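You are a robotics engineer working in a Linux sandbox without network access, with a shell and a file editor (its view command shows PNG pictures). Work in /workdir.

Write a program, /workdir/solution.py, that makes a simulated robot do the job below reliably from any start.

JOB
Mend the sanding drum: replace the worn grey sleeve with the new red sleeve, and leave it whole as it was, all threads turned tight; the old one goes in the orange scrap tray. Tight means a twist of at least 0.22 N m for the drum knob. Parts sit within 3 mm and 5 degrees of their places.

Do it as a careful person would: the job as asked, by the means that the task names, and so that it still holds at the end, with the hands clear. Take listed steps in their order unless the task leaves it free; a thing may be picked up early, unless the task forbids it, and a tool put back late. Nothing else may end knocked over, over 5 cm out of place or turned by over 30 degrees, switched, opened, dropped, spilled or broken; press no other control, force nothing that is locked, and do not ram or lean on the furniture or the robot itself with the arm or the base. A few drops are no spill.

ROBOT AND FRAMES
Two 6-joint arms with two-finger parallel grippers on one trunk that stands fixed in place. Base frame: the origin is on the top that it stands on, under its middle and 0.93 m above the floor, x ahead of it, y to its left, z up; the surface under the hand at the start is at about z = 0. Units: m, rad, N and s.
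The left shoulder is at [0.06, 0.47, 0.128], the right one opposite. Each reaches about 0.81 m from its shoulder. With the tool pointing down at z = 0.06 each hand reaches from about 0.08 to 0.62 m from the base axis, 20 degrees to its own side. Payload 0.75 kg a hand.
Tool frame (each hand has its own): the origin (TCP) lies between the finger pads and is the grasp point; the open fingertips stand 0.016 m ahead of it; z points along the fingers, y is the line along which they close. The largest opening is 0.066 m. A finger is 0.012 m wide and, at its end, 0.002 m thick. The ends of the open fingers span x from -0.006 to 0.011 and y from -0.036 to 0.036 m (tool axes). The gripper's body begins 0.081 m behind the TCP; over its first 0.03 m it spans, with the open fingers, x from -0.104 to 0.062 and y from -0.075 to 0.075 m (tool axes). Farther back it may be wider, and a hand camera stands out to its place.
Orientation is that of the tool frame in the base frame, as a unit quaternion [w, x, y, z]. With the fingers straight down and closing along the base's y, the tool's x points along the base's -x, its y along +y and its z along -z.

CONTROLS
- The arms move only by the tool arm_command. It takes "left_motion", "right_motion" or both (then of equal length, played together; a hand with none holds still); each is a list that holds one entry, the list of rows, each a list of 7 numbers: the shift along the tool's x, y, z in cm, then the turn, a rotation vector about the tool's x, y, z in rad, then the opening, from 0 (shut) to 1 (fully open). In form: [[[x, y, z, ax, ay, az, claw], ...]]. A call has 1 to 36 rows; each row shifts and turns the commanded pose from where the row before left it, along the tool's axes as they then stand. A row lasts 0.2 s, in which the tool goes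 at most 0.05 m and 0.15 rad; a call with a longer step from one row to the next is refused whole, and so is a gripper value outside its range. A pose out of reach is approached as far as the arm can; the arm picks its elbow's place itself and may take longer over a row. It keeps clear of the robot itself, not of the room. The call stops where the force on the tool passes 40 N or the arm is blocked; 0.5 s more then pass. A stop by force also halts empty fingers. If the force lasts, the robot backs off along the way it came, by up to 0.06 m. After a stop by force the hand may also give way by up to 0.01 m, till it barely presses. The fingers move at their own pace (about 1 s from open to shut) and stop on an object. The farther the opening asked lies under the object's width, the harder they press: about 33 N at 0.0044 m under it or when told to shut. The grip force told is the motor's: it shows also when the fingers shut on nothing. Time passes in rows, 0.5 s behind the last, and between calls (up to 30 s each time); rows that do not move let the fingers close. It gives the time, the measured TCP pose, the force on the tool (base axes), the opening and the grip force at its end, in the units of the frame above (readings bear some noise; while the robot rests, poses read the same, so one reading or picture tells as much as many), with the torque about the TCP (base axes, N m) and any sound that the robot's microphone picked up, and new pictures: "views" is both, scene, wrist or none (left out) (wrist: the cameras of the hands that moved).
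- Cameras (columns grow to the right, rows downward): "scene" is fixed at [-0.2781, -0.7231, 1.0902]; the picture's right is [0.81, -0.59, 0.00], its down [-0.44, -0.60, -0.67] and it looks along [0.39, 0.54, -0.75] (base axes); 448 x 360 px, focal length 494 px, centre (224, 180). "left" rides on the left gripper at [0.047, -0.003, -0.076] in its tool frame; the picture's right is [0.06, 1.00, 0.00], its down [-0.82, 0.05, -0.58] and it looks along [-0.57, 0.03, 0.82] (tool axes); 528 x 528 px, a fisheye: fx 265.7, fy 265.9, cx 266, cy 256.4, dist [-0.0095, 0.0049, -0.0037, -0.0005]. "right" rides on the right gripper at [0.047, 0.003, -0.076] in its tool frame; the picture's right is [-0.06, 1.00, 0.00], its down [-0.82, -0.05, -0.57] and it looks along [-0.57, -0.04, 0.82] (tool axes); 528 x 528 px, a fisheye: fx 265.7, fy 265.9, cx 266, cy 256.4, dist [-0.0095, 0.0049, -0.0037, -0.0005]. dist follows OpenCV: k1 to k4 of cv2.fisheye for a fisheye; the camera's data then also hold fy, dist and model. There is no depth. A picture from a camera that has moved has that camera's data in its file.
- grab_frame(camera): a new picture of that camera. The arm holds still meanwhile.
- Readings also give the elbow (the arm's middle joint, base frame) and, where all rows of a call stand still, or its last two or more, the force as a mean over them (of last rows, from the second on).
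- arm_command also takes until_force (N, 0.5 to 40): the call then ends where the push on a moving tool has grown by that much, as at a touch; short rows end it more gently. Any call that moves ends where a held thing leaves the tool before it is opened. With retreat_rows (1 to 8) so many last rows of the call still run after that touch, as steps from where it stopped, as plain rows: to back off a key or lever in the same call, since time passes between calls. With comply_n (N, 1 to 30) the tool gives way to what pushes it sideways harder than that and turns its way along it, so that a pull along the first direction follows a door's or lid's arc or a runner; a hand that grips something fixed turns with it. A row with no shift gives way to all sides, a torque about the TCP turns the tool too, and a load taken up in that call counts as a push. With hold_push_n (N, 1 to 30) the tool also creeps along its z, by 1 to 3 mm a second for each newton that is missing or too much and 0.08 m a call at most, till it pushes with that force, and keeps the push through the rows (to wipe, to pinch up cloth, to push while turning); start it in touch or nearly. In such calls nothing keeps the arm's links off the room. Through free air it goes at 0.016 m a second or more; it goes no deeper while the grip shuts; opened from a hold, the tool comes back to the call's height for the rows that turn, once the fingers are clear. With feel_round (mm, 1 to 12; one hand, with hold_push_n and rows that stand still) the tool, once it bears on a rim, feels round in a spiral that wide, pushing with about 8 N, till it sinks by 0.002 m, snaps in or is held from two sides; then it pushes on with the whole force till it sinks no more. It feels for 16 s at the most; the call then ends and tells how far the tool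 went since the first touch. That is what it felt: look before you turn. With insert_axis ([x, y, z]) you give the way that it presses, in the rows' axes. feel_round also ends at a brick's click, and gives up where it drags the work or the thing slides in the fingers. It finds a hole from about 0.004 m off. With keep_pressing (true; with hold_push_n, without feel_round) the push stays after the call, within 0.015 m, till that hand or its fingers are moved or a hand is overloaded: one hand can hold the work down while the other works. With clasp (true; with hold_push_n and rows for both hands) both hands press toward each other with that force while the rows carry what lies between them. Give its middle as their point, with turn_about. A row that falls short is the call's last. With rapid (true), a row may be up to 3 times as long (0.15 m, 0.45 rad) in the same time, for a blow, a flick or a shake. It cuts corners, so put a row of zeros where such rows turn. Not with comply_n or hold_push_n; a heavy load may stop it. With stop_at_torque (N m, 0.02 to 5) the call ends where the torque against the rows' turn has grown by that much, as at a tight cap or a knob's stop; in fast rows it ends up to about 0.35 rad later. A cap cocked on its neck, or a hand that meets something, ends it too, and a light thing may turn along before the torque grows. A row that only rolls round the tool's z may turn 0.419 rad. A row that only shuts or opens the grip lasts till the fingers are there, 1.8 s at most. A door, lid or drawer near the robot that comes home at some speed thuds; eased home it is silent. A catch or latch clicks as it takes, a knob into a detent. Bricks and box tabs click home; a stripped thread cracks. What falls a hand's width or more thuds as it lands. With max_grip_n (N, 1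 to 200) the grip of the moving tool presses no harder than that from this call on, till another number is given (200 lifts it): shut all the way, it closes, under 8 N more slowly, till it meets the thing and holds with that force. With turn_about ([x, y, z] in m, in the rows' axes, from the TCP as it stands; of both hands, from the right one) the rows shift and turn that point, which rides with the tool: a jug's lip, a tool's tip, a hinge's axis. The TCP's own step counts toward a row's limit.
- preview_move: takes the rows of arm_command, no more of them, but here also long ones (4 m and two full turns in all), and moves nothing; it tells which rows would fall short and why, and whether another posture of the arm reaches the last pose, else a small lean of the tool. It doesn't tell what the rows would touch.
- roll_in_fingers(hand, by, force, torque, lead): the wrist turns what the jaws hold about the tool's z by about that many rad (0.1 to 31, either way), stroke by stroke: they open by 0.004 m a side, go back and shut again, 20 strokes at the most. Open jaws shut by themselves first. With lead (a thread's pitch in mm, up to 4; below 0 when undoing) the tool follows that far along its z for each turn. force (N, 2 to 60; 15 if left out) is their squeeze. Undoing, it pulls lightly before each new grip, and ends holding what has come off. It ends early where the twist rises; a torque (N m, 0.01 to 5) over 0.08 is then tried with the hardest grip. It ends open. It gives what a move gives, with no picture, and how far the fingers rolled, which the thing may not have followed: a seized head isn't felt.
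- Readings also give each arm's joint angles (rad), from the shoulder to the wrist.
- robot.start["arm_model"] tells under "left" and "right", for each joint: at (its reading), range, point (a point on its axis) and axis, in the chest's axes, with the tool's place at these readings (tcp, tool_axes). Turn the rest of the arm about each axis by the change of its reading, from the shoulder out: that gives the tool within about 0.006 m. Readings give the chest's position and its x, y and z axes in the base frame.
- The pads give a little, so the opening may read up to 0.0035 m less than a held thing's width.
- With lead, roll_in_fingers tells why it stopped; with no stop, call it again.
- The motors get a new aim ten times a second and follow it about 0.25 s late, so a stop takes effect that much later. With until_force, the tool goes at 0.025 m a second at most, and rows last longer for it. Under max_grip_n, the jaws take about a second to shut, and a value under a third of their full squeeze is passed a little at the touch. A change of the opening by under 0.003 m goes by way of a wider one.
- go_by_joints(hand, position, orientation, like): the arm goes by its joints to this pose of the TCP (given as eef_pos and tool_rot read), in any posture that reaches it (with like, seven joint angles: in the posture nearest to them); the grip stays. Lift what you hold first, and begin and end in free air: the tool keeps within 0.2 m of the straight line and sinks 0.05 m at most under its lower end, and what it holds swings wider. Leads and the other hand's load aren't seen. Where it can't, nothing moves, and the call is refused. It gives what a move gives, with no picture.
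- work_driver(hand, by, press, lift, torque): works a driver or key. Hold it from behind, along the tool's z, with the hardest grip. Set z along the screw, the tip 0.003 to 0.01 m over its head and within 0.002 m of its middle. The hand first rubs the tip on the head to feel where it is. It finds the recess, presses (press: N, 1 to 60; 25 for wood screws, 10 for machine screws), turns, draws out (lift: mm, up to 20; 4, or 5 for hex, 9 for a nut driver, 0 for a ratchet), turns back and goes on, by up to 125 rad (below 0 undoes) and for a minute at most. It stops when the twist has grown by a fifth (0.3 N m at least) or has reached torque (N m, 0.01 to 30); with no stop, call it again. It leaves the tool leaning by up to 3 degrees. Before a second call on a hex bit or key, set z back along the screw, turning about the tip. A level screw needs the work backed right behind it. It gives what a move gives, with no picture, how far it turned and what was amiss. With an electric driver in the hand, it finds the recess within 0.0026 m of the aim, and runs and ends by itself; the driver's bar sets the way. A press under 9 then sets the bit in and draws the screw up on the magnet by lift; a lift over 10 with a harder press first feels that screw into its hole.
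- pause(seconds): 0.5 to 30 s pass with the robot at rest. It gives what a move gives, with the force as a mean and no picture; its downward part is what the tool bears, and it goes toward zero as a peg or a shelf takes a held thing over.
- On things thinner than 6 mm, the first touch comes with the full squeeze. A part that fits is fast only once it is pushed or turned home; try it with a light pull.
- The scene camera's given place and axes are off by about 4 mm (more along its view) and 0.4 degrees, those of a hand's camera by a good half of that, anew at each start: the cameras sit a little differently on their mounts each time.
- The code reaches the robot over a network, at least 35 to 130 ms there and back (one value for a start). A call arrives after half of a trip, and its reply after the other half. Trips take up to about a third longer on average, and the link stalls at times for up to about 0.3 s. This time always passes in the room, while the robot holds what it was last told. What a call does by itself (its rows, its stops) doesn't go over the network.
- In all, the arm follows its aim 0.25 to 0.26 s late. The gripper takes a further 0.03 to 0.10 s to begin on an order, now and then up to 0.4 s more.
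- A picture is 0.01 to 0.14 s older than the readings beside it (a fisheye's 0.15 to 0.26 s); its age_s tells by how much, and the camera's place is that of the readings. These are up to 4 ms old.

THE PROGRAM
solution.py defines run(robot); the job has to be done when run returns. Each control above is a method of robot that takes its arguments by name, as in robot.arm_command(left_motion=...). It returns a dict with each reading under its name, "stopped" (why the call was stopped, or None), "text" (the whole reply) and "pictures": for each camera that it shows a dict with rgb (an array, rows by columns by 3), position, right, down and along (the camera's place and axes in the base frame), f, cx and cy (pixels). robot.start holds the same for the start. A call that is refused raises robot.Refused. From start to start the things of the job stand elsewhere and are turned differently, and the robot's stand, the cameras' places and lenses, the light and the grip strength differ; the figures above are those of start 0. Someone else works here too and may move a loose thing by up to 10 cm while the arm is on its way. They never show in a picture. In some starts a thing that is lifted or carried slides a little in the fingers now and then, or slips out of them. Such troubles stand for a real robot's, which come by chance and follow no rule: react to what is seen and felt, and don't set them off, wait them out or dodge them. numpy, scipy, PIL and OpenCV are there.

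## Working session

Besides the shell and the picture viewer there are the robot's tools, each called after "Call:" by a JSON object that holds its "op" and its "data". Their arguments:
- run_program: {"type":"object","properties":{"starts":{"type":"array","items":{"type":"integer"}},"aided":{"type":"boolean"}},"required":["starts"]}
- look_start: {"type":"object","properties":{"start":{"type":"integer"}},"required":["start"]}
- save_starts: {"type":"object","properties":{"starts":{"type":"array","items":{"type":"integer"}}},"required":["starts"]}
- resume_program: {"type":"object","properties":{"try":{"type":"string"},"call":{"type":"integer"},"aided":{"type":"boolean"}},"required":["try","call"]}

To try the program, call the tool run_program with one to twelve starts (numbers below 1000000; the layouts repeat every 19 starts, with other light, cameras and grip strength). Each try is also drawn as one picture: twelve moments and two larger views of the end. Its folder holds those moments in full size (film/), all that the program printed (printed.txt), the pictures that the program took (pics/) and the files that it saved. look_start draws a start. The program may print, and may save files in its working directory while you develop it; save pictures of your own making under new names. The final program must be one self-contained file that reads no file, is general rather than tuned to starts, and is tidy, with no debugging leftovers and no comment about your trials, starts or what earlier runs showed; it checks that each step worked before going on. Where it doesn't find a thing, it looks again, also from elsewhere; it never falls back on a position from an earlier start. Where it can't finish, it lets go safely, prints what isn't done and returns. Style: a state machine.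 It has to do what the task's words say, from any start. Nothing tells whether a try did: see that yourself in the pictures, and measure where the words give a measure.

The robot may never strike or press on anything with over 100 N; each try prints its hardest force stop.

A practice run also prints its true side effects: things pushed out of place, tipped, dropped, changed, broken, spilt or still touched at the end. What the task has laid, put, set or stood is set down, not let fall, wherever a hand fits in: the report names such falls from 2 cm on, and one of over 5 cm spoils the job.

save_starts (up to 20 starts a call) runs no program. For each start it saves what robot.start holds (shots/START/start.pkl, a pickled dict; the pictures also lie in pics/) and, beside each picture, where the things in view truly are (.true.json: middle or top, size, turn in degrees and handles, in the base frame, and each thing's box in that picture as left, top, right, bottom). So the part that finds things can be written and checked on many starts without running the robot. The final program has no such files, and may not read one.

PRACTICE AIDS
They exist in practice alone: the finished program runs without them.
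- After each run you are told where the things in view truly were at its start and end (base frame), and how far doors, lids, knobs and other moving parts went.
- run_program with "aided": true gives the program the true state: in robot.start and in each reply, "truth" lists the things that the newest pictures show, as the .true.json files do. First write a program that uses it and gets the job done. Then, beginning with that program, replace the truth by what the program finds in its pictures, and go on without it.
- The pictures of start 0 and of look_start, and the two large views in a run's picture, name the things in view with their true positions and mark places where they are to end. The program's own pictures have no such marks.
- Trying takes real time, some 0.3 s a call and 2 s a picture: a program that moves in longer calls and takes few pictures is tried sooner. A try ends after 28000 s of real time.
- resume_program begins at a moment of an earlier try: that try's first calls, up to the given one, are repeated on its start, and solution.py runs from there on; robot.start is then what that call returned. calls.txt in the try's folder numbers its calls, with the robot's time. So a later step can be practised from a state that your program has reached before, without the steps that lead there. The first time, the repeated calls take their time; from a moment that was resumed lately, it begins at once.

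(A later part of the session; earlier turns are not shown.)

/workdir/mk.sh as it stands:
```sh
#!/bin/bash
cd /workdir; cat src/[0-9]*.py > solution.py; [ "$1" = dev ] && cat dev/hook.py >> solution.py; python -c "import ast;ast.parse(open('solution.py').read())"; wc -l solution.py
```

```bash
cd /workdir && cat src/2_shape.py
```

```text
# ---------------------------------------------------------------- parts

def loop(radius, z, count=48):
    """Points and tangents of a level ring; radius may be a function of the angle."""
    a = np.arange(count) * 2 * np.pi / count + np.array([[0], [1e-3]])
    r = radius(a) if callable(radius) else radius
    P = np.stack([r * np.cos(a), r * np.sin(a), np.full(a.shape, z)], -1)
    return P[0], unit(P[1] - P[0])


class Shape:
    """A thing that is round about its z axis, the origin in the middle of its underside (given in mm).

    rings:  (radius, z, side) of its edges; side is 1 or -1 where, from above, only the near or far half shows
    solids: (inner radius, outer radius, z from, z to, has a smooth side) of its bulk
    paint:  (radius, z, colour) of rings on its surface, the telling colour first
    period: the turn after which its outline repeats, if that is not a circle
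    """

    def __init__(self, rings=(), solids=(), paint=(), period=0.0):
        self.rings, self.solids, self.paint, self.period = list(rings), list(solids), list(paint), period
        self.radius, self.height = np.max(self.solids, 0)[[1, 3]] / 1000
        self.middle = UP * self.height / 2
        self.dots = np.array([loop(r, z, 24)[0] / 1000 for r, z, _ in self.paint]).reshape(-1, 3)
        self.tints = np.repeat([name for _, _, name in self.paint], 24)

    def carrying(self, other, z):
        z *= 1000
        return Shape(self.rings + [(r, h + z, side) for r, h, side in other.rings],
                     self.solids + [(a, b, lo + z, hi + z, side) for a, b, lo, hi, side in other.solids],
                     [ring for ring in self.paint if ring[2] != 'black']
                     + [(r, h + z, name) for r, h, name in other.paint if name != 'tan'])

    def depth(self, R):
        """How far it reaches below its middle when it is turned as R."""
        return max(r / 1000 * np.hypot(*R[2, :2]) + (self.middle[2] - z / 1000) * R[2, 2]
                   for _, r, lo, hi, _ in self.solids for z in (lo, hi))

    def hides(self, X, eye):
        """Whether the part stands between the eye and the points X (all in its own frame)."""
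        X = X * 1000
        d = eye * 1000 - X
        d[:, 2] += 1e-9
        nearest = -(X[:, :2] * d[:, :2]).sum(1) / ((d[:, :2] ** 2).sum(1) + 1e-12)
        hidden = np.zeros(len(X), bool)
        for inner, outer, lo, hi, _ in self.solids:
            a, b = np.sort([(lo + 0.3 - X[:, 2]) / d[:, 2], (hi - 0.3 - X[:, 2]) / d[:, 2]], 0).clip(0, 1)
            r = [np.linalg.norm(X[:, :2] + s[:, None] * d[:, :2], axis=1) for s in (a, b, nearest.clip(a, b))]
            hidden |= (b > a) & (r[2] < outer - 0.4) & (np.maximum(r[0], r[1]) > inner + 0.4)
        return hidden

    def slivers(self, eye):
        """Which dots of paint lie on a sleeve's wall that is seen too steeply to show its colour."""
        sight = eye - self.dots
        breadth = (unit(self.dots * [1, 1, 0]) * sight).sum(1) / (sight * sight).sum(1)
        return np.isin(self.tints, SLEEVES) & (breadth < 0.7)

    def edges(self, eye):
        """Points and tangents of the edges and outlines that face the eye."""
        parts = []
        for r, z, side in self.rings:
            P, T = loop(r, z, 72 if callable(r) else int(np.clip(2.5 * r, 24, 72)))
            keep = side * eye[2] * (np.cross(T, UP) * (eye * 1000 - P)).sum(1) >= 0
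            parts.append((P[keep], T[keep]))
        bearing, distance = np.arctan2(eye[1], eye[0]), np.hypot(*eye[:2]) * 1000
        for _, r, lo, hi, side in self.solids:
            if side and distance > 1.3 * r:
                z = np.linspace(lo, hi, int((hi - lo) / 5) + 2)[1:-1, None]
                for a in bearing + np.array([1, -1]) * np.arccos(r / distance):
                    parts.append((z * UP + [r * np.cos(a), r * np.sin(a), 0], np.tile(UP, (len(z), 1))))
        P, T = (np.concatenate(x) for x in zip(*parts))
        return P / 1000, T


def star(a):
    return 19.0 - 2.3 * np.cos(6 * a)


def oblong(length, width):
    return lambda a: ((np.cos(a) / length) ** 16 + (np.sin(a) / width) ** 16) ** (-1 / 16)


def sleeve(colour):
    return Shape(rings=[(25.7, 38, 0), (23.8, 38, 0), (25.7, 0, 1), (23.8, 0, -1)],
                 solids=[(23.8, 25.7, 0, 38, True)],
                 paint=[(25.7, 12, colour), (25.7, 26, colour), (23.8, 12, 'tan'), (23.8, 28, 'tan')])


SLEEVES = ('grey', 'red', 'yellow')
SHAPES = {
    'stand': Shape(rings=[(62, 0, 1), (61.8, 14.5, 0), (25.4, 35, 1)],
                   solids=[(0, 62, 0, 14.5, False), (0, 25.4, 32, 147, False)],
                   paint=[(57, 15, 'blue'), (44, 15, 'blue'), (33, 15, 'blue')]),
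    'tray': Shape(rings=[(oblong(60, 50), 27, 0), (oblong(58, 48), 2, 1)],
                  solids=[(0, 46, 0, 4, False)],
                  paint=[(oblong(57, 47), 27, 'orange'), (oblong(54, 44), 2, 'orange'),
                         (oblong(64, 54), 27, 'not orange'), (oblong(63, 53), 0, 'not orange')], period=np.pi),
    **{colour: sleeve(colour) for colour in SLEEVES},
    'washer': Shape(rings=[(25.6, 2.4, -1), (25.5, 0, 1), (12.5, 12.2, 0), (4.4, 12, 0), (4.4, 0, -1)],
                    solids=[(4.4, 25.5, 0, 2.4, False), (4.4, 12.5, 2.4, 12, False)],
                    paint=[(21, 2.4, 'steel'), (17, 2.4, 'steel'), (9, 12, 'steel')]),
    'knob': Shape(rings=[(star, 21, -1), (star, 13, 1), (5.9, 23, 0), (4.2, 23, 0)],
                  solids=[(4, 11, 0, 12, False), (4, 16.7, 12, 23, False)],
                  paint=[(13, 23, 'black'), (9, 23, 'black'), (5, 23, 'brass')], period=np.pi / 3),
}
FALLEN = {                                                           # the parts as seen from any side
    **{colour: SHAPES[colour] for colour in SLEEVES},
    'washer': Shape(SHAPES['washer'].rings + [(4.4, 0, 1)], [(4.4, 25.5, 0, 2.4, False), (4.4, 12.5, 2.4, 12, True)],
                    SHAPES['washer'].paint + [(21, 0, 'steel'), (10, 0, 'steel')]),
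    'knob': Shape(SHAPES['knob'].rings + [(10.5, 0, 0), (4, 0, 0)], [(4, 10.5, 0, 12, True), (4, 16.7, 12, 23, False)],
                  [(13, 23, 'black'), (16.7, 17, 'black'), (14, 12, 'black'), (10.5, 5, 'black'), (8, 0, 'black'),
                   (5.3, 0, 'not brass')], period=np.pi / 3),
}
SCRAP = Shape(SHAPES['grey'].rings, SHAPES['grey'].solids,           # a sleeve in the tray takes on its hue
              paint=[(24.7, 38, 'warm tan'), (23.8, 31, 'warm tan'), (33, 0, 'shaded orange')])
BARE_STAND = Shape(rings=[(62, 0, 1), (61.8, 14.5, 0), (25.4, 35, 0), (21.2, 112, -1), (3.8, 135, 0)],
                   solids=[(0, 62, 0, 14.5, False), (0, 25.4, 32, 35, False), (0, 22.3, 35, 111, True),
                           (0, 4, 111, 135, True)],
                   paint=[(55, 15, 'blue'), (44, 15, 'blue'), (22.3, 55, 'black'), (22.3, 95, 'black'),
                          (14, 112, 'black')])
KNOB_ROOM = Shape(solids=[(0, 11, 0, 12, False), (0, 21.5, 12, 31, False)])
SEATS = (0.036, 0.074, 0.112, 0.124)    # heights of the parts on the stand, from the lowest up
CORE_TOP, STUD_TOP = 0.112, 0.135
TRAY_FLOOR = 0.004


def entry_of(name):
    """The height on the stand at which a part begins to slide on."""
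    return CORE_TOP if name in SLEEVES else STUD_TOP


def drum(stack):
    """The stand with these parts on it. The knob, whose height and turn vary, only hides."""
    shape = BARE_STAND
    for name, seat in zip(stack, SEATS):
        shape = shape.carrying(KNOB_ROOM if name == 'knob' else SHAPES[name], seat)
    return shape


class Sighting:
    """A shape at a pose (p, R), compared with one view. Other sightings may hide a part of it."""

    def __init__(self, view, shape, p, R=np.eye(3), behind=()):
        self.view, self.shape, self.behind = view, shape, behind
        self.p, self.R = np.array(p, float), R
        self.agree = 0.0                # share of the visible edges that the fit explains

    @property
    def middle(self):
        return self.p + self.R @ self.shape.middle

    def on_axis(self, z):
        return self.p + self.R[:, 2] * z

    def eye(self):
        return (self.view.t - self.p) @ self.R

    def visible(self, local):
        X = local @ self.R.T + self.p
        seen = self.view.shows(X) & ~self.shape.hides(local, self.eye())
        for other in self.behind:
            seen &= ~other.shape.hides((X - other.p) @ other.R, other.eye())
        return seen

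    def edges(self):
        P, T = self.shape.edges(self.eye())
        seen = self.visible(P)
        return P[seen], T[seen]

    def exposed(self):
        """The share of its edges that neither other things nor the picture's border cut off."""
        P, _ = self.shape.edges(self.eye())
        return self.visible(P).sum() / max(np.sum(~self.shape.hides(P, self.eye())), 1)

    def rate(self, shifts):
        """How well its edges and colours match the picture after each shift."""
        P, T = self.edges()
        if len(P) < 20:
            return np.zeros(len(shifts))
        P, T = (x[::len(P) // 100 + 1] @ self.R.T for x in (P, T))
        _, n = self.view.normals(P + self.p, T)
        return self.view.edge_score(self.view.project(P + (self.p + shifts)[:, None]), n).mean(1) + self.match(shifts)

    def search(self, shifts, turns, sigma, axes=np.eye(3)):
        """The best fit that starts from here or from one of these shifts and turns about the middle."""
        ranked = []
        for turn in turns:
            R = rot(turn) @ self.R
            p = self.middle - R @ self.shape.middle
            score = Sighting(self.view, self.shape, p, R, self.behind).rate(shifts)
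            for _ in range(3 * score.any()):
                best = shifts[score.argmax()]
                ranked.append((score.max(), p + best, R))
                score[np.linalg.norm(shifts - best, axis=1) < 0.002] = 0
        ranked.sort(key=lambda row: -row[0])
        starts = [row[1:] for row in ranked[:3]] + [(self.p, self.R)]
        fits = [Sighting(self.view, self.shape, p, R, self.behind).refine(sigma, axes) for p, R in starts]
        return max(fits, key=Sighting.score)

    def search_level(self, half, heights=(0.0,), turn=np.pi):
        """The best fit of a thing that rests about here: up to half away, at one of the heights, and turned."""
        step = 0.007 * np.linalg.norm(self.view.t - self.middle)
        turn = min(turn, self.shape.period / 2)
        return self.search(grid(span(half, step), span(half, step), heights), np.outer(span(turn, 0.12), UP),
                           [0.004, 0.004, 0.001, 0.004, 0.004, 0.1 if turn else 1e-4])

    def refine(self, sigma, axes=np.eye(3)):
        """Fit the pose to the edges; sigma tells how far it may go along and about the axes."""
        centre, R0 = self.middle, self.R
        x = np.zeros(6)

        def pose(x):
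            R = rot(axes @ x[3:]) @ R0
            return centre + axes @ x[:3] - R @ self.shape.middle, R

        def residual(d):
            p, R = pose(x + d)
            return ((self.view.project(P[good] @ R.T + p) - seen[good]) * n[good]).sum(1)

        for reach, scale in ((4, 2), (3, 1), (2, 0.7)):
            P, T = self.edges()
            if len(P) < 20:
                return self
            uv, n = self.view.normals(P @ self.R.T + self.p, T @ self.R.T)
            offset, good = self.view.nearest_edges(uv, n, reach)
            seen = uv + offset[:, None] * n
            for _ in range(3):
                d, r = robust_step(residual, x, sigma, scale)
                x = x + d
            self.p, self.R = pose(x)
        self.agree = np.sum(np.abs(r) < 1.0) / len(P)
        return self

    def paint(self, shifts):
        """Where its dots of paint that are in sight fall in the picture after each shift, and their colours."""
        seen = self.visible(self.shape.dots) & ~self.shape.slivers(self.eye())
        uv = self.view.project(self.shape.dots[seen] @ self.R.T + (self.p + shifts)[:, None])
        return uv, self.shape.tints[seen]

    def colours(self, shifts=np.zeros((1, 3))):
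        """For each colour of the shape that is in sight, how well the picture matches it after each shift."""
        uv, names = self.paint(shifts)
        return {name: self.view.sample(self.view.colour(name), uv[:, names == name]).mean(1)
                for name in dict.fromkeys(names) if np.sum(names == name) > 3}

    def looks(self, *colours):
        """Which of these colours the picture shows most where the telling colour should be."""
        uv, names = self.paint(np.zeros((1, 3)))
        uv = uv[0, names == self.shape.tints[0]]
        return max(colours, key=lambda colour: self.view.sample(self.view.colour(colour), uv).sum())

    def match(self, shifts=np.zeros((1, 3))):
        """How well its colours match as a whole after each shift, from 0 to 1."""
        found = list(self.colours(shifts).values())
        return np.exp(np.log(np.add(found, 0.01)).mean(0)) if found else np.zeros(len(shifts))

    def telling(self):
        """Whether the colour that tells it from the other things is in sight."""
        return self.shape.tints[0] in self.colours()

    def contrast(self):
        """How much more of the telling colour there is on it than round it."""
        name = self.shape.tints[0]
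        ring = self.middle + loop(1.15 * np.hypot(self.shape.radius, self.shape.height / 2), 0)[0] @ self.view.R.T
        around = self.view.sample(self.view.colour(name), self.view.project(ring)) * self.view.shows(ring)
        return self.colours().get(name, [0.0])[0] - around.mean()

    def score(self):
        return self.agree + self.match()[0]

    def sure(self, least=0.92):
        telling = self.colours().get(self.shape.tints[0], [1.0])[0]
        return self.agree > least / 2 and self.score() > least and self.match()[0] > 0.15 and telling > 0.2


def find(view, shape, spots, behind=(), R=np.eye(3)):
    """Sightings of a shape near any of the spots, the best first: by colour, then by outline."""
    shifts = grid(span(0.018, 0.006), span(0.018, 0.006), [0.0])
    tiles = [Sighting(view, shape, p, R, behind) for p in spots[view.shows(spots)]]
    tiles = [tile for tile in tiles if tile.telling()]
    if not tiles:
        return []
    places = np.concatenate([tile.p + shifts for tile in tiles])
    scores = np.concatenate([tile.match(shifts) for tile in tiles])
    fits = []
    while len(fits) < 5 and scores.max() > max([0.1] + [fit.match()[0] / 2 for fit in fits if fit.sure()]):
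        best = places[scores.argmax()]
        scores[apart(places, best) < 0.03] = 0
        fits.append(Sighting(view, shape, best, R, behind).search_level(0.016))
    fits = [fit for fit in fits if fit.exposed() > 0.75 and fit.telling() and fit.sure(1.15)]
    return sorted(fits, key=lambda fit: -fit.score())


def fit_fallen(view, shape, spot, behind):
    """The best fit of a part that rests about on this spot, turned in any way."""
    centre = spot + shape.middle
    ray = unit(view.t - centre)
    distance = np.linalg.norm(view.t - centre)
    shifts = grid(span(0.012, 0.009 * distance), span(0.012, 0.009 * distance), [0.0])
    sigma = np.repeat([0.003, 0.08], 3)
    fits = []
    for tilt in np.arange(6 if shape.tints[0] in SLEEVES else 11) * np.pi / 10:
        ranked = []
        for way, spin in grid(np.linspace(0, 2 * np.pi, int(24 * np.sin(tilt)) + 1, endpoint=False),
                              span(shape.period / 3, np.pi / 9)):
            R = rot(UP * way) @ rot([0, tilt, 0]) @ rot(UP * spin)
            if shape.height > 0.06 * distance or abs(R[:, 2] @ ray) > 0.35:     # a thin line would fit anywhere
                p = centre + ray * (shape.depth(R) - shape.middle[2]) / ray[2] - R @ shape.middle
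                score = Sighting(view, shape, p, R, behind).rate(shifts)
                ranked.append((score.max(), p + shifts[score.argmax()], R))
        ranked.sort(key=lambda row: -row[0])
        fits += [Sighting(view, shape, p, R, behind).refine(sigma).refine(sigma) for _, p, R in ranked[:4]]
    return max(fits, key=lambda fit: fit.agree + min(fit.match()[0], 0.6))


def find_fallen(view, shape, spots, behind):
    """Sightings of a part that lies anyhow on one of the spots, the best first."""
    colour = view.colour(shape.tints[0])
    inner, outer = (view.sample(colour, view.project((spots + shape.middle)[:, None] + loop(r, 0, 16)[0])).mean(1)
                    for r in (0.6 * shape.radius, 1.9 * shape.radius))
    scores = (inner - outer) * view.shows(spots)
    fits = []
    while len(fits) < 4 and scores.max() > 0.15:
        best = spots[scores.argmax()]
        scores[np.linalg.norm(spots - best, axis=1) < 0.03] = 0
        fits.append(fit_fallen(view, shape, best, behind))
    return sorted([fit for fit in fits if fit.exposed() > 0.75], key=lambda fit: -fit.agree)
```

Call:
{"op": "run_program", "data": {"starts": [4001,4002,4003,4004,4005,4006,4007,4008,4009,4010,4011,4012]}}

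```text
start 4001: the program ran to its end; ended at 713 s after 421 calls; force stops 0; side effects: none; picture: runs/035_start4001/film.png
truly, at the start (base frame, m): sanding drum stand middle [0.289, -0.001, 0.079], turned -73.0 degrees; new red sleeve middle [0.182, 0.222, 0.03], turned -8.0 degrees; yellow sleeve middle [0.289, -0.001, 0.104], turned -73.0 degrees; flange washer middle [0.289, -0.001, 0.129], turned -73.0 degrees; drum knob middle [0.289, -0.001, 0.146], turned -73.0 degrees; worn grey sleeve middle [0.289, -0.001, 0.066], turned -73.0 degrees; scrap top [0.213, -0.189, 0.015], turned -95.0 degrees; orange scrap tray middle [0.213, -0.189, 0.025], turned -95.0 degrees; sanding drum kit board middle [0.281, 0.026, 0.006], turned -95.0 degrees; sanding drum leaflet middle [0.591, -0.021, 0.133], turned -86.0 degrees
truly, at the end (base frame, m): sanding drum stand middle [0.289, -0.01, 0.079], turned -86.0 degrees; new red sleeve middle [0.289, -0.011, 0.066], turned -23.0 degrees; yellow sleeve middle [0.289, -0.01, 0.104], turned -96.0 degrees; flange washer middle [0.289, -0.009, 0.129], turned -87.0 degrees; drum knob middle [0.289, -0.01, 0.146], turned 38.0 degrees; worn grey sleeve middle [0.213, -0.189, 0.034], turned -73.0 degrees; scrap top [0.213, -0.189, 0.015], turned -95.0 degrees; long cardboard box middle [0.29, -0.68, 0.1], turned -178.0 degrees; orange scrap tray middle [0.213, -0.189, 0.025], turned -95.0 degrees
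Done: the drum has its new sleeve, the knob is tight and the worn sleeve is in the tray.

start 4002: the program ran to its end; ended at 693 s after 405 calls; force stops 0; side effects: none; picture: runs/035_start4002/film.png
truly, at the start (base frame, m): sanding drum stand middle [0.224, -0.118, 0.079], turned -98.0 degrees; new red sleeve middle [0.256, 0.152, 0.03], turned -68.0 degrees; yellow sleeve middle [0.224, -0.118, 0.104], turned -98.0 degrees; flange washer middle [0.224, -0.118, 0.129], turned -98.0 degrees; drum knob middle [0.224, -0.118, 0.146], turned -98.0 degrees; worn grey sleeve middle [0.224, -0.118, 0.066], turned -98.0 degrees; scrap top [0.209, -0.282, 0.015], turned -86.0 degrees; orange scrap tray middle [0.209, -0.282, 0.025], turned -86.0 degrees; sanding drum leaflet middle [0.614, -0.206, 0.133], turned -88.0 degrees; spare bar lamp middle [0.128, 0.667, 0.011], turned -172.0 degrees; sanding drum kit board middle [0.245, -0.059, 0.006], turned -86.0 degrees
truly, at the end (base frame, m): sanding drum stand middle [0.224, -0.117, 0.079], turned -98.0 degrees; new red sleeve middle [0.224, -0.117, 0.066], turned -70.0 degrees; yellow sleeve middle [0.224, -0.117, 0.104], turned -102.0 degrees; flange washer middle [0.224, -0.118, 0.129], turned -109.0 degrees; drum knob middle [0.224, -0.117, 0.146], turned -10.0 degrees; worn grey sleeve middle [0.207, -0.28, 0.034], turned -98.0 degrees; scrap top [0.209, -0.282, 0.015], turned -86.0 degrees; orange scrap tray middle [0.209, -0.282, 0.025], turned -86.0 degrees; long cardboard box middle [0.34, -0.78, 0.1], turned -178.0 degrees; sanding drum leaflet middle [0.614, -0.206, 0.133], turned -88.0 degrees
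Done: the drum has its new sleeve, the knob is tight and the worn sleeve is in the tray.

start 4003: the program ran to its end; ended at 649 s after 373 calls; force stops 0; side effects: none; picture: runs/035_start4003/film.png
truly, at the start (base frame, m): sanding drum stand middle [0.34, -0.064, 0.079], turned -90.0 degrees; new red sleeve middle [0.243, 0.068, 0.03], turned 22.0 degrees; yellow sleeve middle [0.34, -0.064, 0.104], turned -90.0 degrees; flange washer middle [0.34, -0.064, 0.129], turned -90.0 degrees; drum knob middle [0.34, -0.064, 0.146], turned -90.0 degrees; worn grey sleeve middle [0.34, -0.064, 0.066], turned -90.0 degrees; scrap top [0.179, -0.062, 0.015], turned 106.0 degrees; sanding drum kit board middle [0.283, -0.036, 0.006], turned -83.0 degrees; orange scrap tray middle [0.179, -0.062, 0.025], turned 106.0 degrees; sanding drum leaflet middle [0.626, -0.099, 0.133], turned -90.0 degrees
truly, at the end (base frame, m): sanding drum stand middle [0.342, -0.068, 0.079], turned -95.0 degrees; new red sleeve middle [0.341, -0.068, 0.066], turned 15.0 degrees; yellow sleeve middle [0.342, -0.069, 0.104], turned -98.0 degrees; flange washer middle [0.342, -0.069, 0.129], turned -99.0 degrees; drum knob middle [0.342, -0.068, 0.146], turned -90.0 degrees; worn grey sleeve middle [0.179, -0.063, 0.034], turned -89.0 degrees; scrap top [0.179, -0.062, 0.015], turned 106.0 degrees; long cardboard box middle [0.34, -0.73, 0.1], turned -178.0 degrees; spare bar lamp middle [0.128, 0.717, 0.011], turned -172.0 degrees
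Done: the drum has its new sleeve, the knob is tight and the worn sleeve is in the tray.

start 4004: the program ran to its end; ended at 680 s after 425 calls; force stops 0; side effects: none; picture: runs/035_start4004/film.png
truly, at the start (base frame, m): sanding drum stand middle [0.264, -0.058, 0.079], turned -112.0 degrees; new red sleeve middle [0.236, 0.162, 0.03], turned -115.0 degrees; yellow sleeve middle [0.264, -0.058, 0.104], turned -112.0 degrees; flange washer middle [0.264, -0.058, 0.129], turned -112.0 degrees; drum knob middle [0.264, -0.058, 0.146], turned -112.0 degrees; worn grey sleeve middle [0.264, -0.058, 0.066], turned -112.0 degrees; scrap top [0.186, -0.258, 0.015], turned -94.0 degrees; sanding drum kit board middle [0.25, -0.042, 0.006], turned -94.0 degrees; orange scrap tray middle [0.186, -0.258, 0.025], turned -94.0 degrees; sanding drum leaflet middle [0.578, -0.146, 0.133], turned -94.0 degrees
truly, at the end (base frame, m): sanding drum stand middle [0.264, -0.056, 0.079], turned -118.0 degrees; new red sleeve middle [0.264, -0.057, 0.066], turned -123.0 degrees; yellow sleeve middle [0.264, -0.056, 0.104], turned -121.0 degrees; flange washer middle [0.264, -0.057, 0.129], turned -124.0 degrees; drum knob middle [0.264, -0.056, 0.146], turned -77.0 degrees; worn grey sleeve middle [0.186, -0.257, 0.034], turned -111.0 degrees; scrap top [0.186, -0.258, 0.015], turned -94.0 degrees; long cardboard box middle [0.29, -0.73, 0.1], turned -178.0 degrees; orange scrap tray middle [0.186, -0.258, 0.025], turned -94.0 degrees; sanding drum leaflet middle [0.578, -0.146, 0.133], turned -94.0 degrees
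truly, parts that move: end chest top drawer slides from 0 (shut) to 420 (open) mm: 0 at the start, 0 to 0 on the way, 0 at the end
Done: the drum has its new sleeve, the knob is tight and the worn sleeve is in the tray.

start 4005: the program ran to its end; ended at 658 s after 379 calls; force stops 0; side effects: none; picture: runs/035_start4005/film.png
truly, at the start (base frame, m): sanding drum stand middle [0.283, 0.025, 0.079], turned -77.0 degrees; new red sleeve middle [0.322, 0.188, 0.03], turned -46.0 degrees; yellow sleeve middle [0.283, 0.025, 0.104], turned -77.0 degrees; flange washer middle [0.283, 0.025, 0.129], turned -77.0 degrees; drum knob middle [0.283, 0.025, 0.146], turned -77.0 degrees; worn grey sleeve middle [0.283, 0.025, 0.066], turned -77.0 degrees; scrap top [0.221, -0.171, 0.015], turned -94.0 degrees; orange scrap tray middle [0.221, -0.171, 0.025], turned -94.0 degrees; sanding drum kit board middle [0.286, 0.045, 0.006], turned -94.0 degrees; sanding drum leaflet middle [0.65, 0.01, 0.133], turned -79.0 degrees
truly, at the end (base frame, m): sanding drum stand middle [0.278, 0.025, 0.079], turned -82.0 degrees; new red sleeve middle [0.277, 0.025, 0.066], turned -53.0 degrees; yellow sleeve middle [0.277, 0.025, 0.104], turned -86.0 degrees; flange washer middle [0.277, 0.025, 0.129], turned -87.0 degrees; drum knob middle [0.278, 0.025, 0.146], turned 32.0 degrees; worn grey sleeve middle [0.22, -0.167, 0.034], turned -78.0 degrees; scrap top [0.221, -0.171, 0.015], turned -94.0 degrees; long cardboard box middle [0.39, -0.68, 0.1], turned -178.0 degrees; orange scrap tray middle [0.221, -0.171, 0.025], turned -94.0 degrees; spare bar lamp middle [0.178, 0.767, 0.011], turned -172.0 degrees
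Done: the drum has its new sleeve, the knob is tight and the worn sleeve is in the tray.

start 4006: the program ran to its end; ended at 717 s after 434 calls; force stops 0; side effects: none; picture: runs/035_start4006/film.png
truly, at the start (base frame, m): sanding drum stand middle [0.371, 0.067, 0.079], turned -86.0 degrees; new red sleeve middle [0.221, 0.134, 0.03], turned -113.0 degrees; yellow sleeve middle [0.371, 0.067, 0.104], turned -86.0 degrees; flange washer middle [0.371, 0.067, 0.129], turned -86.0 degrees; drum knob middle [0.371, 0.067, 0.146], turned -86.0 degrees; worn grey sleeve middle [0.371, 0.067, 0.066], turned -86.0 degrees; scrap top [0.294, -0.164, 0.015], turned -89.0 degrees; orange scrap tray middle [0.294, -0.164, 0.025], turned -89.0 degrees; sanding drum kit board middle [0.341, 0.057, 0.006], turned -89.0 degrees; sanding drum leaflet middle [0.663, 0.013, 0.133], turned -91.0 degrees
truly, at the end (base frame, m): sanding drum stand middle [0.371, 0.067, 0.079], turned -87.0 degrees; new red sleeve middle [0.37, 0.068, 0.066], turned -104.0 degrees; yellow sleeve middle [0.37, 0.068, 0.104], turned -91.0 degrees; flange washer middle [0.37, 0.068, 0.129], turned -92.0 degrees; drum knob middle [0.371, 0.067, 0.146], turned 33.0 degrees; worn grey sleeve middle [0.291, -0.163, 0.034], turned -109.0 degrees; scrap top [0.294, -0.164, 0.015], turned -89.0 degrees; long cardboard box middle [0.34, -0.68, 0.1], turned -178.0 degrees; orange scrap tray middle [0.294, -0.164, 0.025], turned -89.0 degrees; spare bar lamp middle [0.128, 0.767, 0.011], turned -172.0 degrees
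truly, parts that move: end chest top drawer slides from 0 (shut) to 420 (open) mm: 0 at the start, 0 to 0 on the way, 0 at the end
Done: the drum has its new sleeve, the knob is tight and the worn sleeve is in the tray.

start 4007: the program ran to its end; ended at 652 s after 369 calls; force stops 0; side effects: none; picture: runs/035_start4007/film.png
truly, at the start (base frame, m): sanding drum stand middle [0.294, -0.045, 0.079], turned -44.0 degrees; new red sleeve middle [0.292, 0.13, 0.03], turned 103.0 degrees; yellow sleeve middle [0.294, -0.045, 0.104], turned -44.0 degrees; flange washer middle [0.294, -0.045, 0.129], turned -44.0 degrees; drum knob middle [0.294, -0.045, 0.146], turned -44.0 degrees; worn grey sleeve middle [0.294, -0.045, 0.066], turned -44.0 degrees; scrap top [0.285, -0.233, 0.015], turned -78.0 degrees; orange scrap tray middle [0.285, -0.233, 0.025], turned -78.0 degrees; sanding drum kit board middle [0.287, -0.007, 0.006], turned -78.0 degrees; sanding drum leaflet middle [0.68, -0.111, 0.133], turned -84.0 degrees
truly, at the end (base frame, m): sanding drum stand middle [0.296, -0.051, 0.079], turned -48.0 degrees; new red sleeve middle [0.296, -0.052, 0.066], turned 96.0 degrees; yellow sleeve middle [0.296, -0.052, 0.104], turned -63.0 degrees; flange washer middle [0.296, -0.051, 0.129], turned -52.0 degrees; drum knob middle [0.296, -0.051, 0.146], turned 89.0 degrees; worn grey sleeve middle [0.285, -0.233, 0.034], turned -43.0 degrees; scrap top [0.285, -0.233, 0.015], turned -78.0 degrees; orange scrap tray middle [0.285, -0.233, 0.025], turned -78.0 degrees; long cardboard box middle [0.39, -0.73, 0.1], turned -178.0 degrees; spare bar lamp middle [0.178, 0.717, 0.011], turned -172.0 degrees
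Trouble in fetch: the yellow is not where it was
Done: the drum has its new sleeve, the knob is tight and the worn sleeve is in the tray.

start 4008: the program ran to its end; ended at 685 s after 391 calls; force stops 0; side effects: none; picture: runs/035_start4008/film.png
truly, at the start (base frame, m): sanding drum stand middle [0.174, -0.021, 0.079], turned -65.0 degrees; new red sleeve middle [0.216, 0.162, 0.03], turned -40.0 degrees; yellow sleeve middle [0.174, -0.021, 0.104], turned -65.0 degrees; flange washer middle [0.174, -0.021, 0.129], turned -65.0 degrees; drum knob middle [0.174, -0.021, 0.146], turned -65.0 degrees; worn grey sleeve middle [0.174, -0.021, 0.066], turned -65.0 degrees; scrap top [0.225, -0.27, 0.015], turned -84.0 degrees; orange scrap tray middle [0.225, -0.27, 0.025], turned -84.0 degrees; sanding drum kit board middle [0.25, -0.046, 0.006], turned -84.0 degrees; sanding drum leaflet middle [0.603, 0.036, 0.133], turned -90.0 degrees
truly, at the end (base frame, m): sanding drum stand middle [0.174, -0.021, 0.079], turned -66.0 degrees; new red sleeve middle [0.174, -0.022, 0.066], turned -43.0 degrees; yellow sleeve middle [0.174, -0.022, 0.104], turned -69.0 degrees; flange washer middle [0.174, -0.022, 0.129], turned -73.0 degrees; drum knob middle [0.174, -0.021, 0.146], turned 91.0 degrees; worn grey sleeve middle [0.226, -0.27, 0.034], turned -65.0 degrees; scrap top [0.225, -0.27, 0.015], turned -84.0 degrees; long cardboard box middle [0.29, -0.68, 0.1], turned -178.0 degrees; orange scrap tray middle [0.225, -0.27, 0.025], turned -84.0 degrees
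Done: the drum has its new sleeve, the knob is tight and the worn sleeve is in the tray.

start 4009: the program ran to its end; ended at 704 s after 409 calls; force stops 0; side effects: none; picture: runs/035_start4009/film.png
truly, at the start (base frame, m): sanding drum stand middle [0.276, -0.001, 0.079], turned -52.0 degrees; new red sleeve middle [0.129, 0.009, 0.03], turned 23.0 degrees; yellow sleeve middle [0.276, -0.001, 0.104], turned -52.0 degrees; flange washer middle [0.276, -0.001, 0.129], turned -52.0 degrees; drum knob middle [0.276, -0.001, 0.146], turned -52.0 degrees; worn grey sleeve middle [0.276, -0.001, 0.066], turned -52.0 degrees; scrap top [0.208, -0.199, 0.015], turned -86.0 degrees; sanding drum kit board middle [0.243, 0.024, 0.006], turned -86.0 degrees; orange scrap tray middle [0.208, -0.199, 0.025], turned -86.0 degrees; sanding drum leaflet middle [0.605, -0.107, 0.133], turned -92.0 degrees
truly, at the end (base frame, m): sanding drum stand middle [0.268, 0.002, 0.079], turned -62.0 degrees; new red sleeve middle [0.268, 0.003, 0.066], turned 11.0 degrees; yellow sleeve middle [0.268, 0.003, 0.104], turned -67.0 degrees; flange washer middle [0.268, 0.003, 0.129], turned -68.0 degrees; drum knob middle [0.268, 0.002, 0.146], turned -95.0 degrees; worn grey sleeve middle [0.207, -0.199, 0.034], turned -56.0 degrees; scrap top [0.208, -0.199, 0.015], turned -86.0 degrees; long cardboard box middle [0.29, -0.73, 0.1], turned -178.0 degrees; orange scrap tray middle [0.208, -0.199, 0.025], turned -86.0 degrees; spare bar lamp middle [0.078, 0.717, 0.011], turned -172.0 degrees
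Done: the drum has its new sleeve, the knob is tight and the worn sleeve is in the tray.

start 4010: the program ran to its end; ended at 680 s after 394 calls; force stops 0; side effects: none; picture: runs/035_start4010/film.png
truly, at the start (base frame, m): sanding drum stand middle [0.221, -0.091, 0.079], turned -101.0 degrees; new red sleeve middle [0.211, 0.148, 0.03], turned -43.0 degrees; yellow sleeve middle [0.221, -0.091, 0.104], turned -101.0 degrees; flange washer middle [0.221, -0.091, 0.129], turned -101.0 degrees; drum knob middle [0.221, -0.091, 0.146], turned -101.0 degrees; worn grey sleeve middle [0.221, -0.091, 0.066], turned -101.0 degrees; scrap top [0.211, -0.271, 0.015], turned -97.0 degrees; orange scrap tray middle [0.211, -0.271, 0.025], turned -97.0 degrees; sanding drum kit board middle [0.289, -0.06, 0.006], turned -97.0 degrees; spare bar lamp middle [0.128, 0.767, 0.011], turned -172.0 degrees
truly, at the end (base frame, m): sanding drum stand middle [0.221, -0.092, 0.079], turned -101.0 degrees; new red sleeve middle [0.221, -0.092, 0.066], turned -46.0 degrees; yellow sleeve middle [0.222, -0.093, 0.104], turned -106.0 degrees; flange washer middle [0.221, -0.093, 0.129], turned -118.0 degrees; drum knob middle [0.221, -0.092, 0.146], turned -76.0 degrees; worn grey sleeve middle [0.212, -0.27, 0.034], turned -101.0 degrees; scrap top [0.211, -0.271, 0.015], turned -97.0 degrees; long cardboard box middle [0.34, -0.68, 0.1], turned -178.0 degrees; orange scrap tray middle [0.211, -0.271, 0.025], turned -97.0 degrees; spare bar lamp middle [0.128, 0.767, 0.011], turned -172.0 degrees; sanding drum kit board middle [0.289, -0.06, 0.006], turned -97.0 degrees
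Done: the drum has its new sleeve, the knob is tight and the worn sleeve is in the tray.

start 4011: the program ran to its end; ended at 1248 s after 677 calls; force stops 0; side effects: none; picture: runs/035_start4011/film.png
truly, at the start (base frame, m): sanding drum stand middle [0.374, -0.027, 0.079], turned -107.0 degrees; new red sleeve middle [0.278, 0.154, 0.03], turned -12.0 degrees; yellow sleeve middle [0.374, -0.027, 0.104], turned -107.0 degrees; flange washer middle [0.374, -0.027, 0.129], turned -107.0 degrees; drum knob middle [0.374, -0.027, 0.146], turned -107.0 degrees; worn grey sleeve middle [0.374, -0.027, 0.066], turned -107.0 degrees; scrap top [0.257, -0.238, 0.015], turned -97.0 degrees; sanding drum kit board middle [0.333, -0.026, 0.006], turned -97.0 degrees; orange scrap tray middle [0.257, -0.238, 0.025], turned -97.0 degrees; sanding drum leaflet middle [0.676, 0.099, 0.133], turned -91.0 degrees
truly, at the end (base frame, m): sanding drum stand middle [0.369, -0.026, 0.079], turned -151.0 degrees; new red sleeve middle [0.369, -0.025, 0.066], turned -58.0 degrees; yellow sleeve middle [0.37, -0.026, 0.104], turned -156.0 degrees; flange washer middle [0.368, -0.026, 0.129], turned 133.0 degrees; drum knob middle [0.369, -0.026, 0.146], turned -66.0 degrees; worn grey sleeve middle [0.257, -0.237, 0.034], turned -107.0 degrees; scrap top [0.258, -0.238, 0.015], turned -97.0 degrees; long cardboard box middle [0.39, -0.68, 0.1], turned -178.0 degrees; orange scrap tray middle [0.258, -0.238, 0.025], turned -97.0 degrees
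Trouble in deliver: the right arm stopped: stopped in row 25 (right hand): the held thing left the tool; the commanded pose is now the measured one
Trouble in deliver: the knob is not where it was
Trouble in fetch: the fingers have missed the knob
Done: the drum has its new sleeve, the knob is tight and the worn sleeve is in the tray.

start 4012: the program ran to its end; ended at 669 s after 372 calls; force stops 0; side effects: none; picture: runs/035_start4012/film.png
truly, at the start (base frame, m): sanding drum stand middle [0.266, -0.056, 0.079], turned -89.0 degrees; new red sleeve middle [0.264, 0.087, 0.03], turned -26.0 degrees; yellow sleeve middle [0.266, -0.056, 0.104], turned -89.0 degrees; flange washer middle [0.266, -0.056, 0.129], turned -89.0 degrees; drum knob middle [0.266, -0.056, 0.146], turned -89.0 degrees; worn grey sleeve middle [0.266, -0.056, 0.066], turned -89.0 degrees; scrap top [0.264, -0.213, 0.015], turned -82.0 degrees; orange scrap tray middle [0.264, -0.213, 0.025], turned -82.0 degrees; sanding drum kit board middle [0.283, 0.012, 0.006], turned -82.0 degrees; sanding drum leaflet middle [0.64, -0.02, 0.133], turned -96.0 degrees
truly, at the end (base frame, m): sanding drum stand middle [0.268, -0.06, 0.079], turned -95.0 degrees; new red sleeve middle [0.268, -0.06, 0.066], turned -33.0 degrees; yellow sleeve middle [0.268, -0.06, 0.104], turned -99.0 degrees; flange washer middle [0.268, -0.06, 0.129], turned -100.0 degrees; drum knob middle [0.268, -0.06, 0.146], turned -20.0 degrees; worn grey sleeve middle [0.263, -0.212, 0.034], turned -89.0 degrees; scrap top [0.264, -0.213, 0.015], turned -82.0 degrees; long cardboard box middle [0.34, -0.68, 0.1], turned -178.0 degrees; orange scrap tray middle [0.264, -0.213,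 0.025], turned -82.0 degrees; spare bar lamp middle [0.128, 0.767, 0.011], turned -172.0 degrees
Done: the drum has its new sleeve, the knob is tight and the worn sleeve is in the tray.
```

View /workdir/runs/035_start4011/film.png

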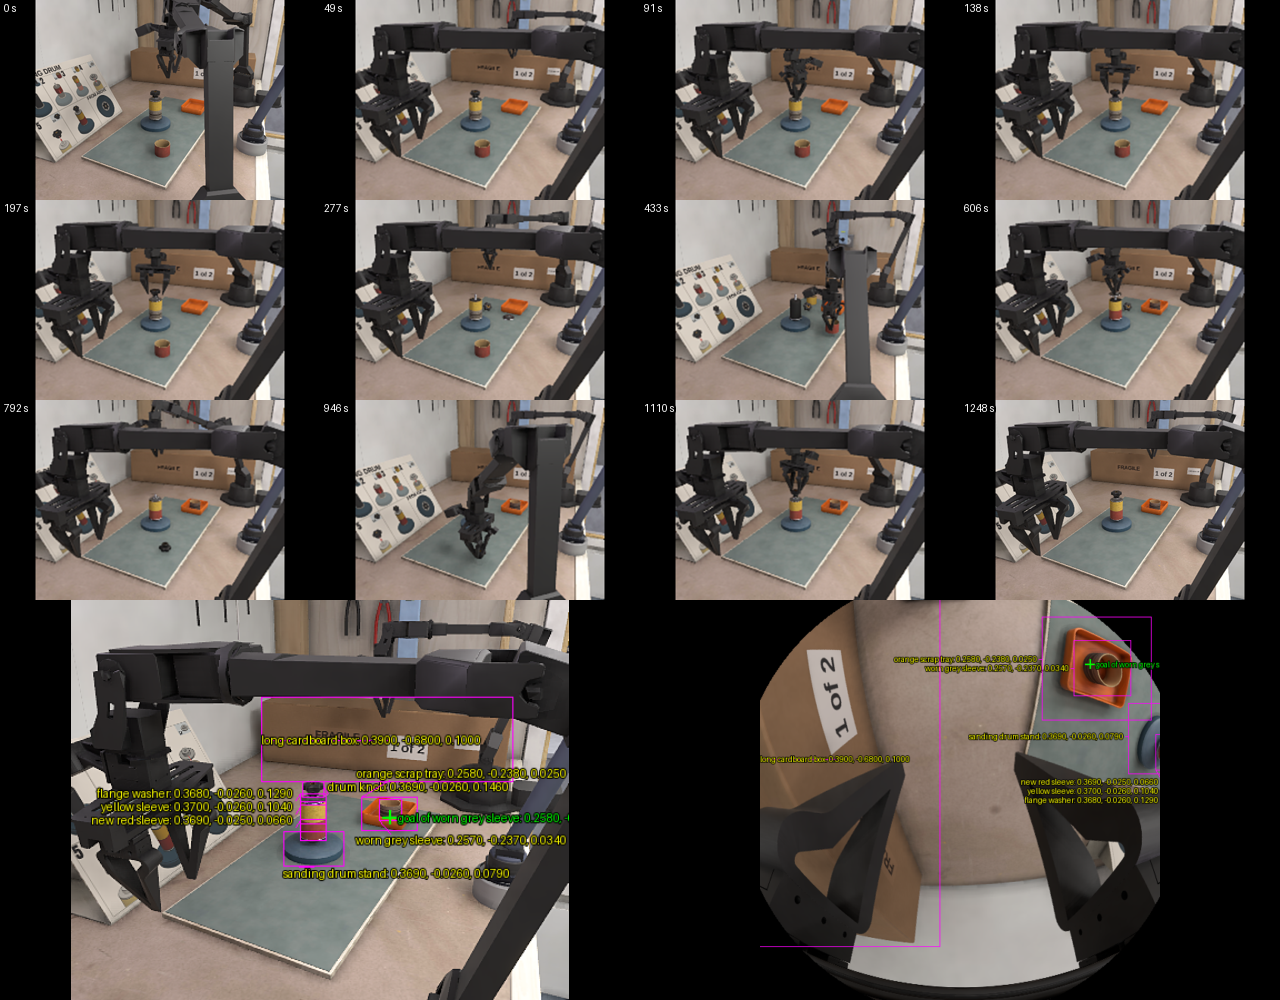

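```bash
cd /workdir && cp solution.py dev/solution_v4.py && ls runs/035_start4011 runs/035_start4011/film && cat runs/035_start4011/printed.txt && wc -l runs/035_start4011/calls.txt && sed -n 1,12p runs/035_start4011/calls.txt | cut -c1-200; ls runs/035_start4011/pics | wc -l
```

```text
runs/035_start4011:
calls.txt
film
film.png
pics
printed.txt
solution.py

runs/035_start4011/film:
00_0s.png
01_49s.png
02_91s.png
03_138s.png
04_197s.png
05_277s.png
06_433s.png
07_606s.png
08_792s.png
09_946s.png
10_1110s.png
11_1248s.png
Trouble in deliver: the right arm stopped: stopped in row 25 (right hand): the held thing left the tool; the commanded pose is now the measured one
Trouble in deliver: the knob is not where it was
Trouble in fetch: the fingers have missed the knob
Done: the drum has its new sleeve, the knob is tight and the worn sleeve is in the tray.
677 runs/035_start4011/calls.txt
1 4.6 s arm_command
2 5.8 s arm_command
3 7.0 s arm_command
4 7.1 s grab_frame
5 8.9 s arm_command
6 9.0 s grab_frame
7 12.9 s arm_command
8 14.1 s arm_command
9 17.9 s arm_command
10 18.0 s grab_frame
11 19.9 s arm_command
12 19.9 s grab_frame
322
```

```bash
cd /workdir && ./mk.sh dev && grep -v "grab_frame\|arm_command$" runs/035_start4011/calls.txt | head -20
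```

```text
1842 solution.py
```

Call:
{"op": "run_program", "data": {"starts": [4011,4001], "aided": true}}

```text
start 4011: the program ran to its end; ended at 758 s after 461 calls; force stops 0; side effects: none; picture: runs/036_start4011/film.png
truly, at the start (base frame, m): sanding drum stand middle [0.374, -0.027, 0.079], turned -107.0 degrees; new red sleeve middle [0.278, 0.154, 0.03], turned -12.0 degrees; yellow sleeve middle [0.374, -0.027, 0.104], turned -107.0 degrees; flange washer middle [0.374, -0.027, 0.129], turned -107.0 degrees; drum knob middle [0.374, -0.027, 0.146], turned -107.0 degrees; worn grey sleeve middle [0.374, -0.027, 0.066], turned -107.0 degrees; scrap top [0.257, -0.238, 0.015], turned -97.0 degrees; sanding drum kit board middle [0.333, -0.026, 0.006], turned -97.0 degrees; orange scrap tray middle [0.257, -0.238, 0.025], turned -97.0 degrees; sanding drum leaflet middle [0.676, 0.099, 0.133], turned -91.0 degrees
truly, at the end (base frame, m): sanding drum stand middle [0.371, -0.031, 0.079], turned -112.0 degrees; new red sleeve middle [0.371, -0.03, 0.066], turned -4.0 degrees; yellow sleeve middle [0.371, -0.031, 0.104], turned -116.0 degrees; flange washer middle [0.371, -0.03, 0.129], turned -123.0 degrees; drum knob middle [0.371, -0.031, 0.146], turned 78.0 degrees; worn grey sleeve middle [0.256, -0.247, 0.034], turned -106.0 degrees; scrap top [0.257, -0.238, 0.015], turned -97.0 degrees; long cardboard box middle [0.39, -0.68, 0.1], turned -178.0 degrees; orange scrap tray middle [0.257, -0.238, 0.025], turned -97.0 degrees
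Done: the drum has its new sleeve, the knob is tight and the worn sleeve is in the tray.

start 4001: the program ran to its end; ended at 721 s after 410 calls; force stops 0; side effects: none; picture: runs/036_start4001/film.png
truly, at the start (base frame, m): sanding drum stand middle [0.289, -0.001, 0.079], turned -73.0 degrees; new red sleeve middle [0.182, 0.222, 0.03], turned -8.0 degrees; yellow sleeve middle [0.289, -0.001, 0.104], turned -73.0 degrees; flange washer middle [0.289, -0.001, 0.129], turned -73.0 degrees; drum knob middle [0.289, -0.001, 0.146], turned -73.0 degrees; worn grey sleeve middle [0.289, -0.001, 0.066], turned -73.0 degrees; scrap top [0.213, -0.189, 0.015], turned -95.0 degrees; orange scrap tray middle [0.213, -0.189, 0.025], turned -95.0 degrees; sanding drum kit board middle [0.281, 0.026, 0.006], turned -95.0 degrees; sanding drum leaflet middle [0.591, -0.021, 0.133], turned -86.0 degrees
truly, at the end (base frame, m): sanding drum stand middle [0.288, -0.002, 0.079], turned -73.0 degrees; new red sleeve middle [0.288, -0.002, 0.066], turned -12.0 degrees; yellow sleeve middle [0.288, -0.001, 0.104], turned -76.0 degrees; flange washer middle [0.288, -0.002, 0.129], turned -74.0 degrees; drum knob middle [0.288, -0.002, 0.146], turned 106.0 degrees; worn grey sleeve middle [0.212, -0.189, 0.034], turned -72.0 degrees; scrap top [0.213, -0.189, 0.015], turned -95.0 degrees; long cardboard box middle [0.29, -0.68, 0.1], turned -178.0 degrees; orange scrap tray middle [0.213, -0.189, 0.025], turned -95.0 degrees
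Done: the drum has its new sleeve, the knob is tight and the worn sleeve is in the tray.
```

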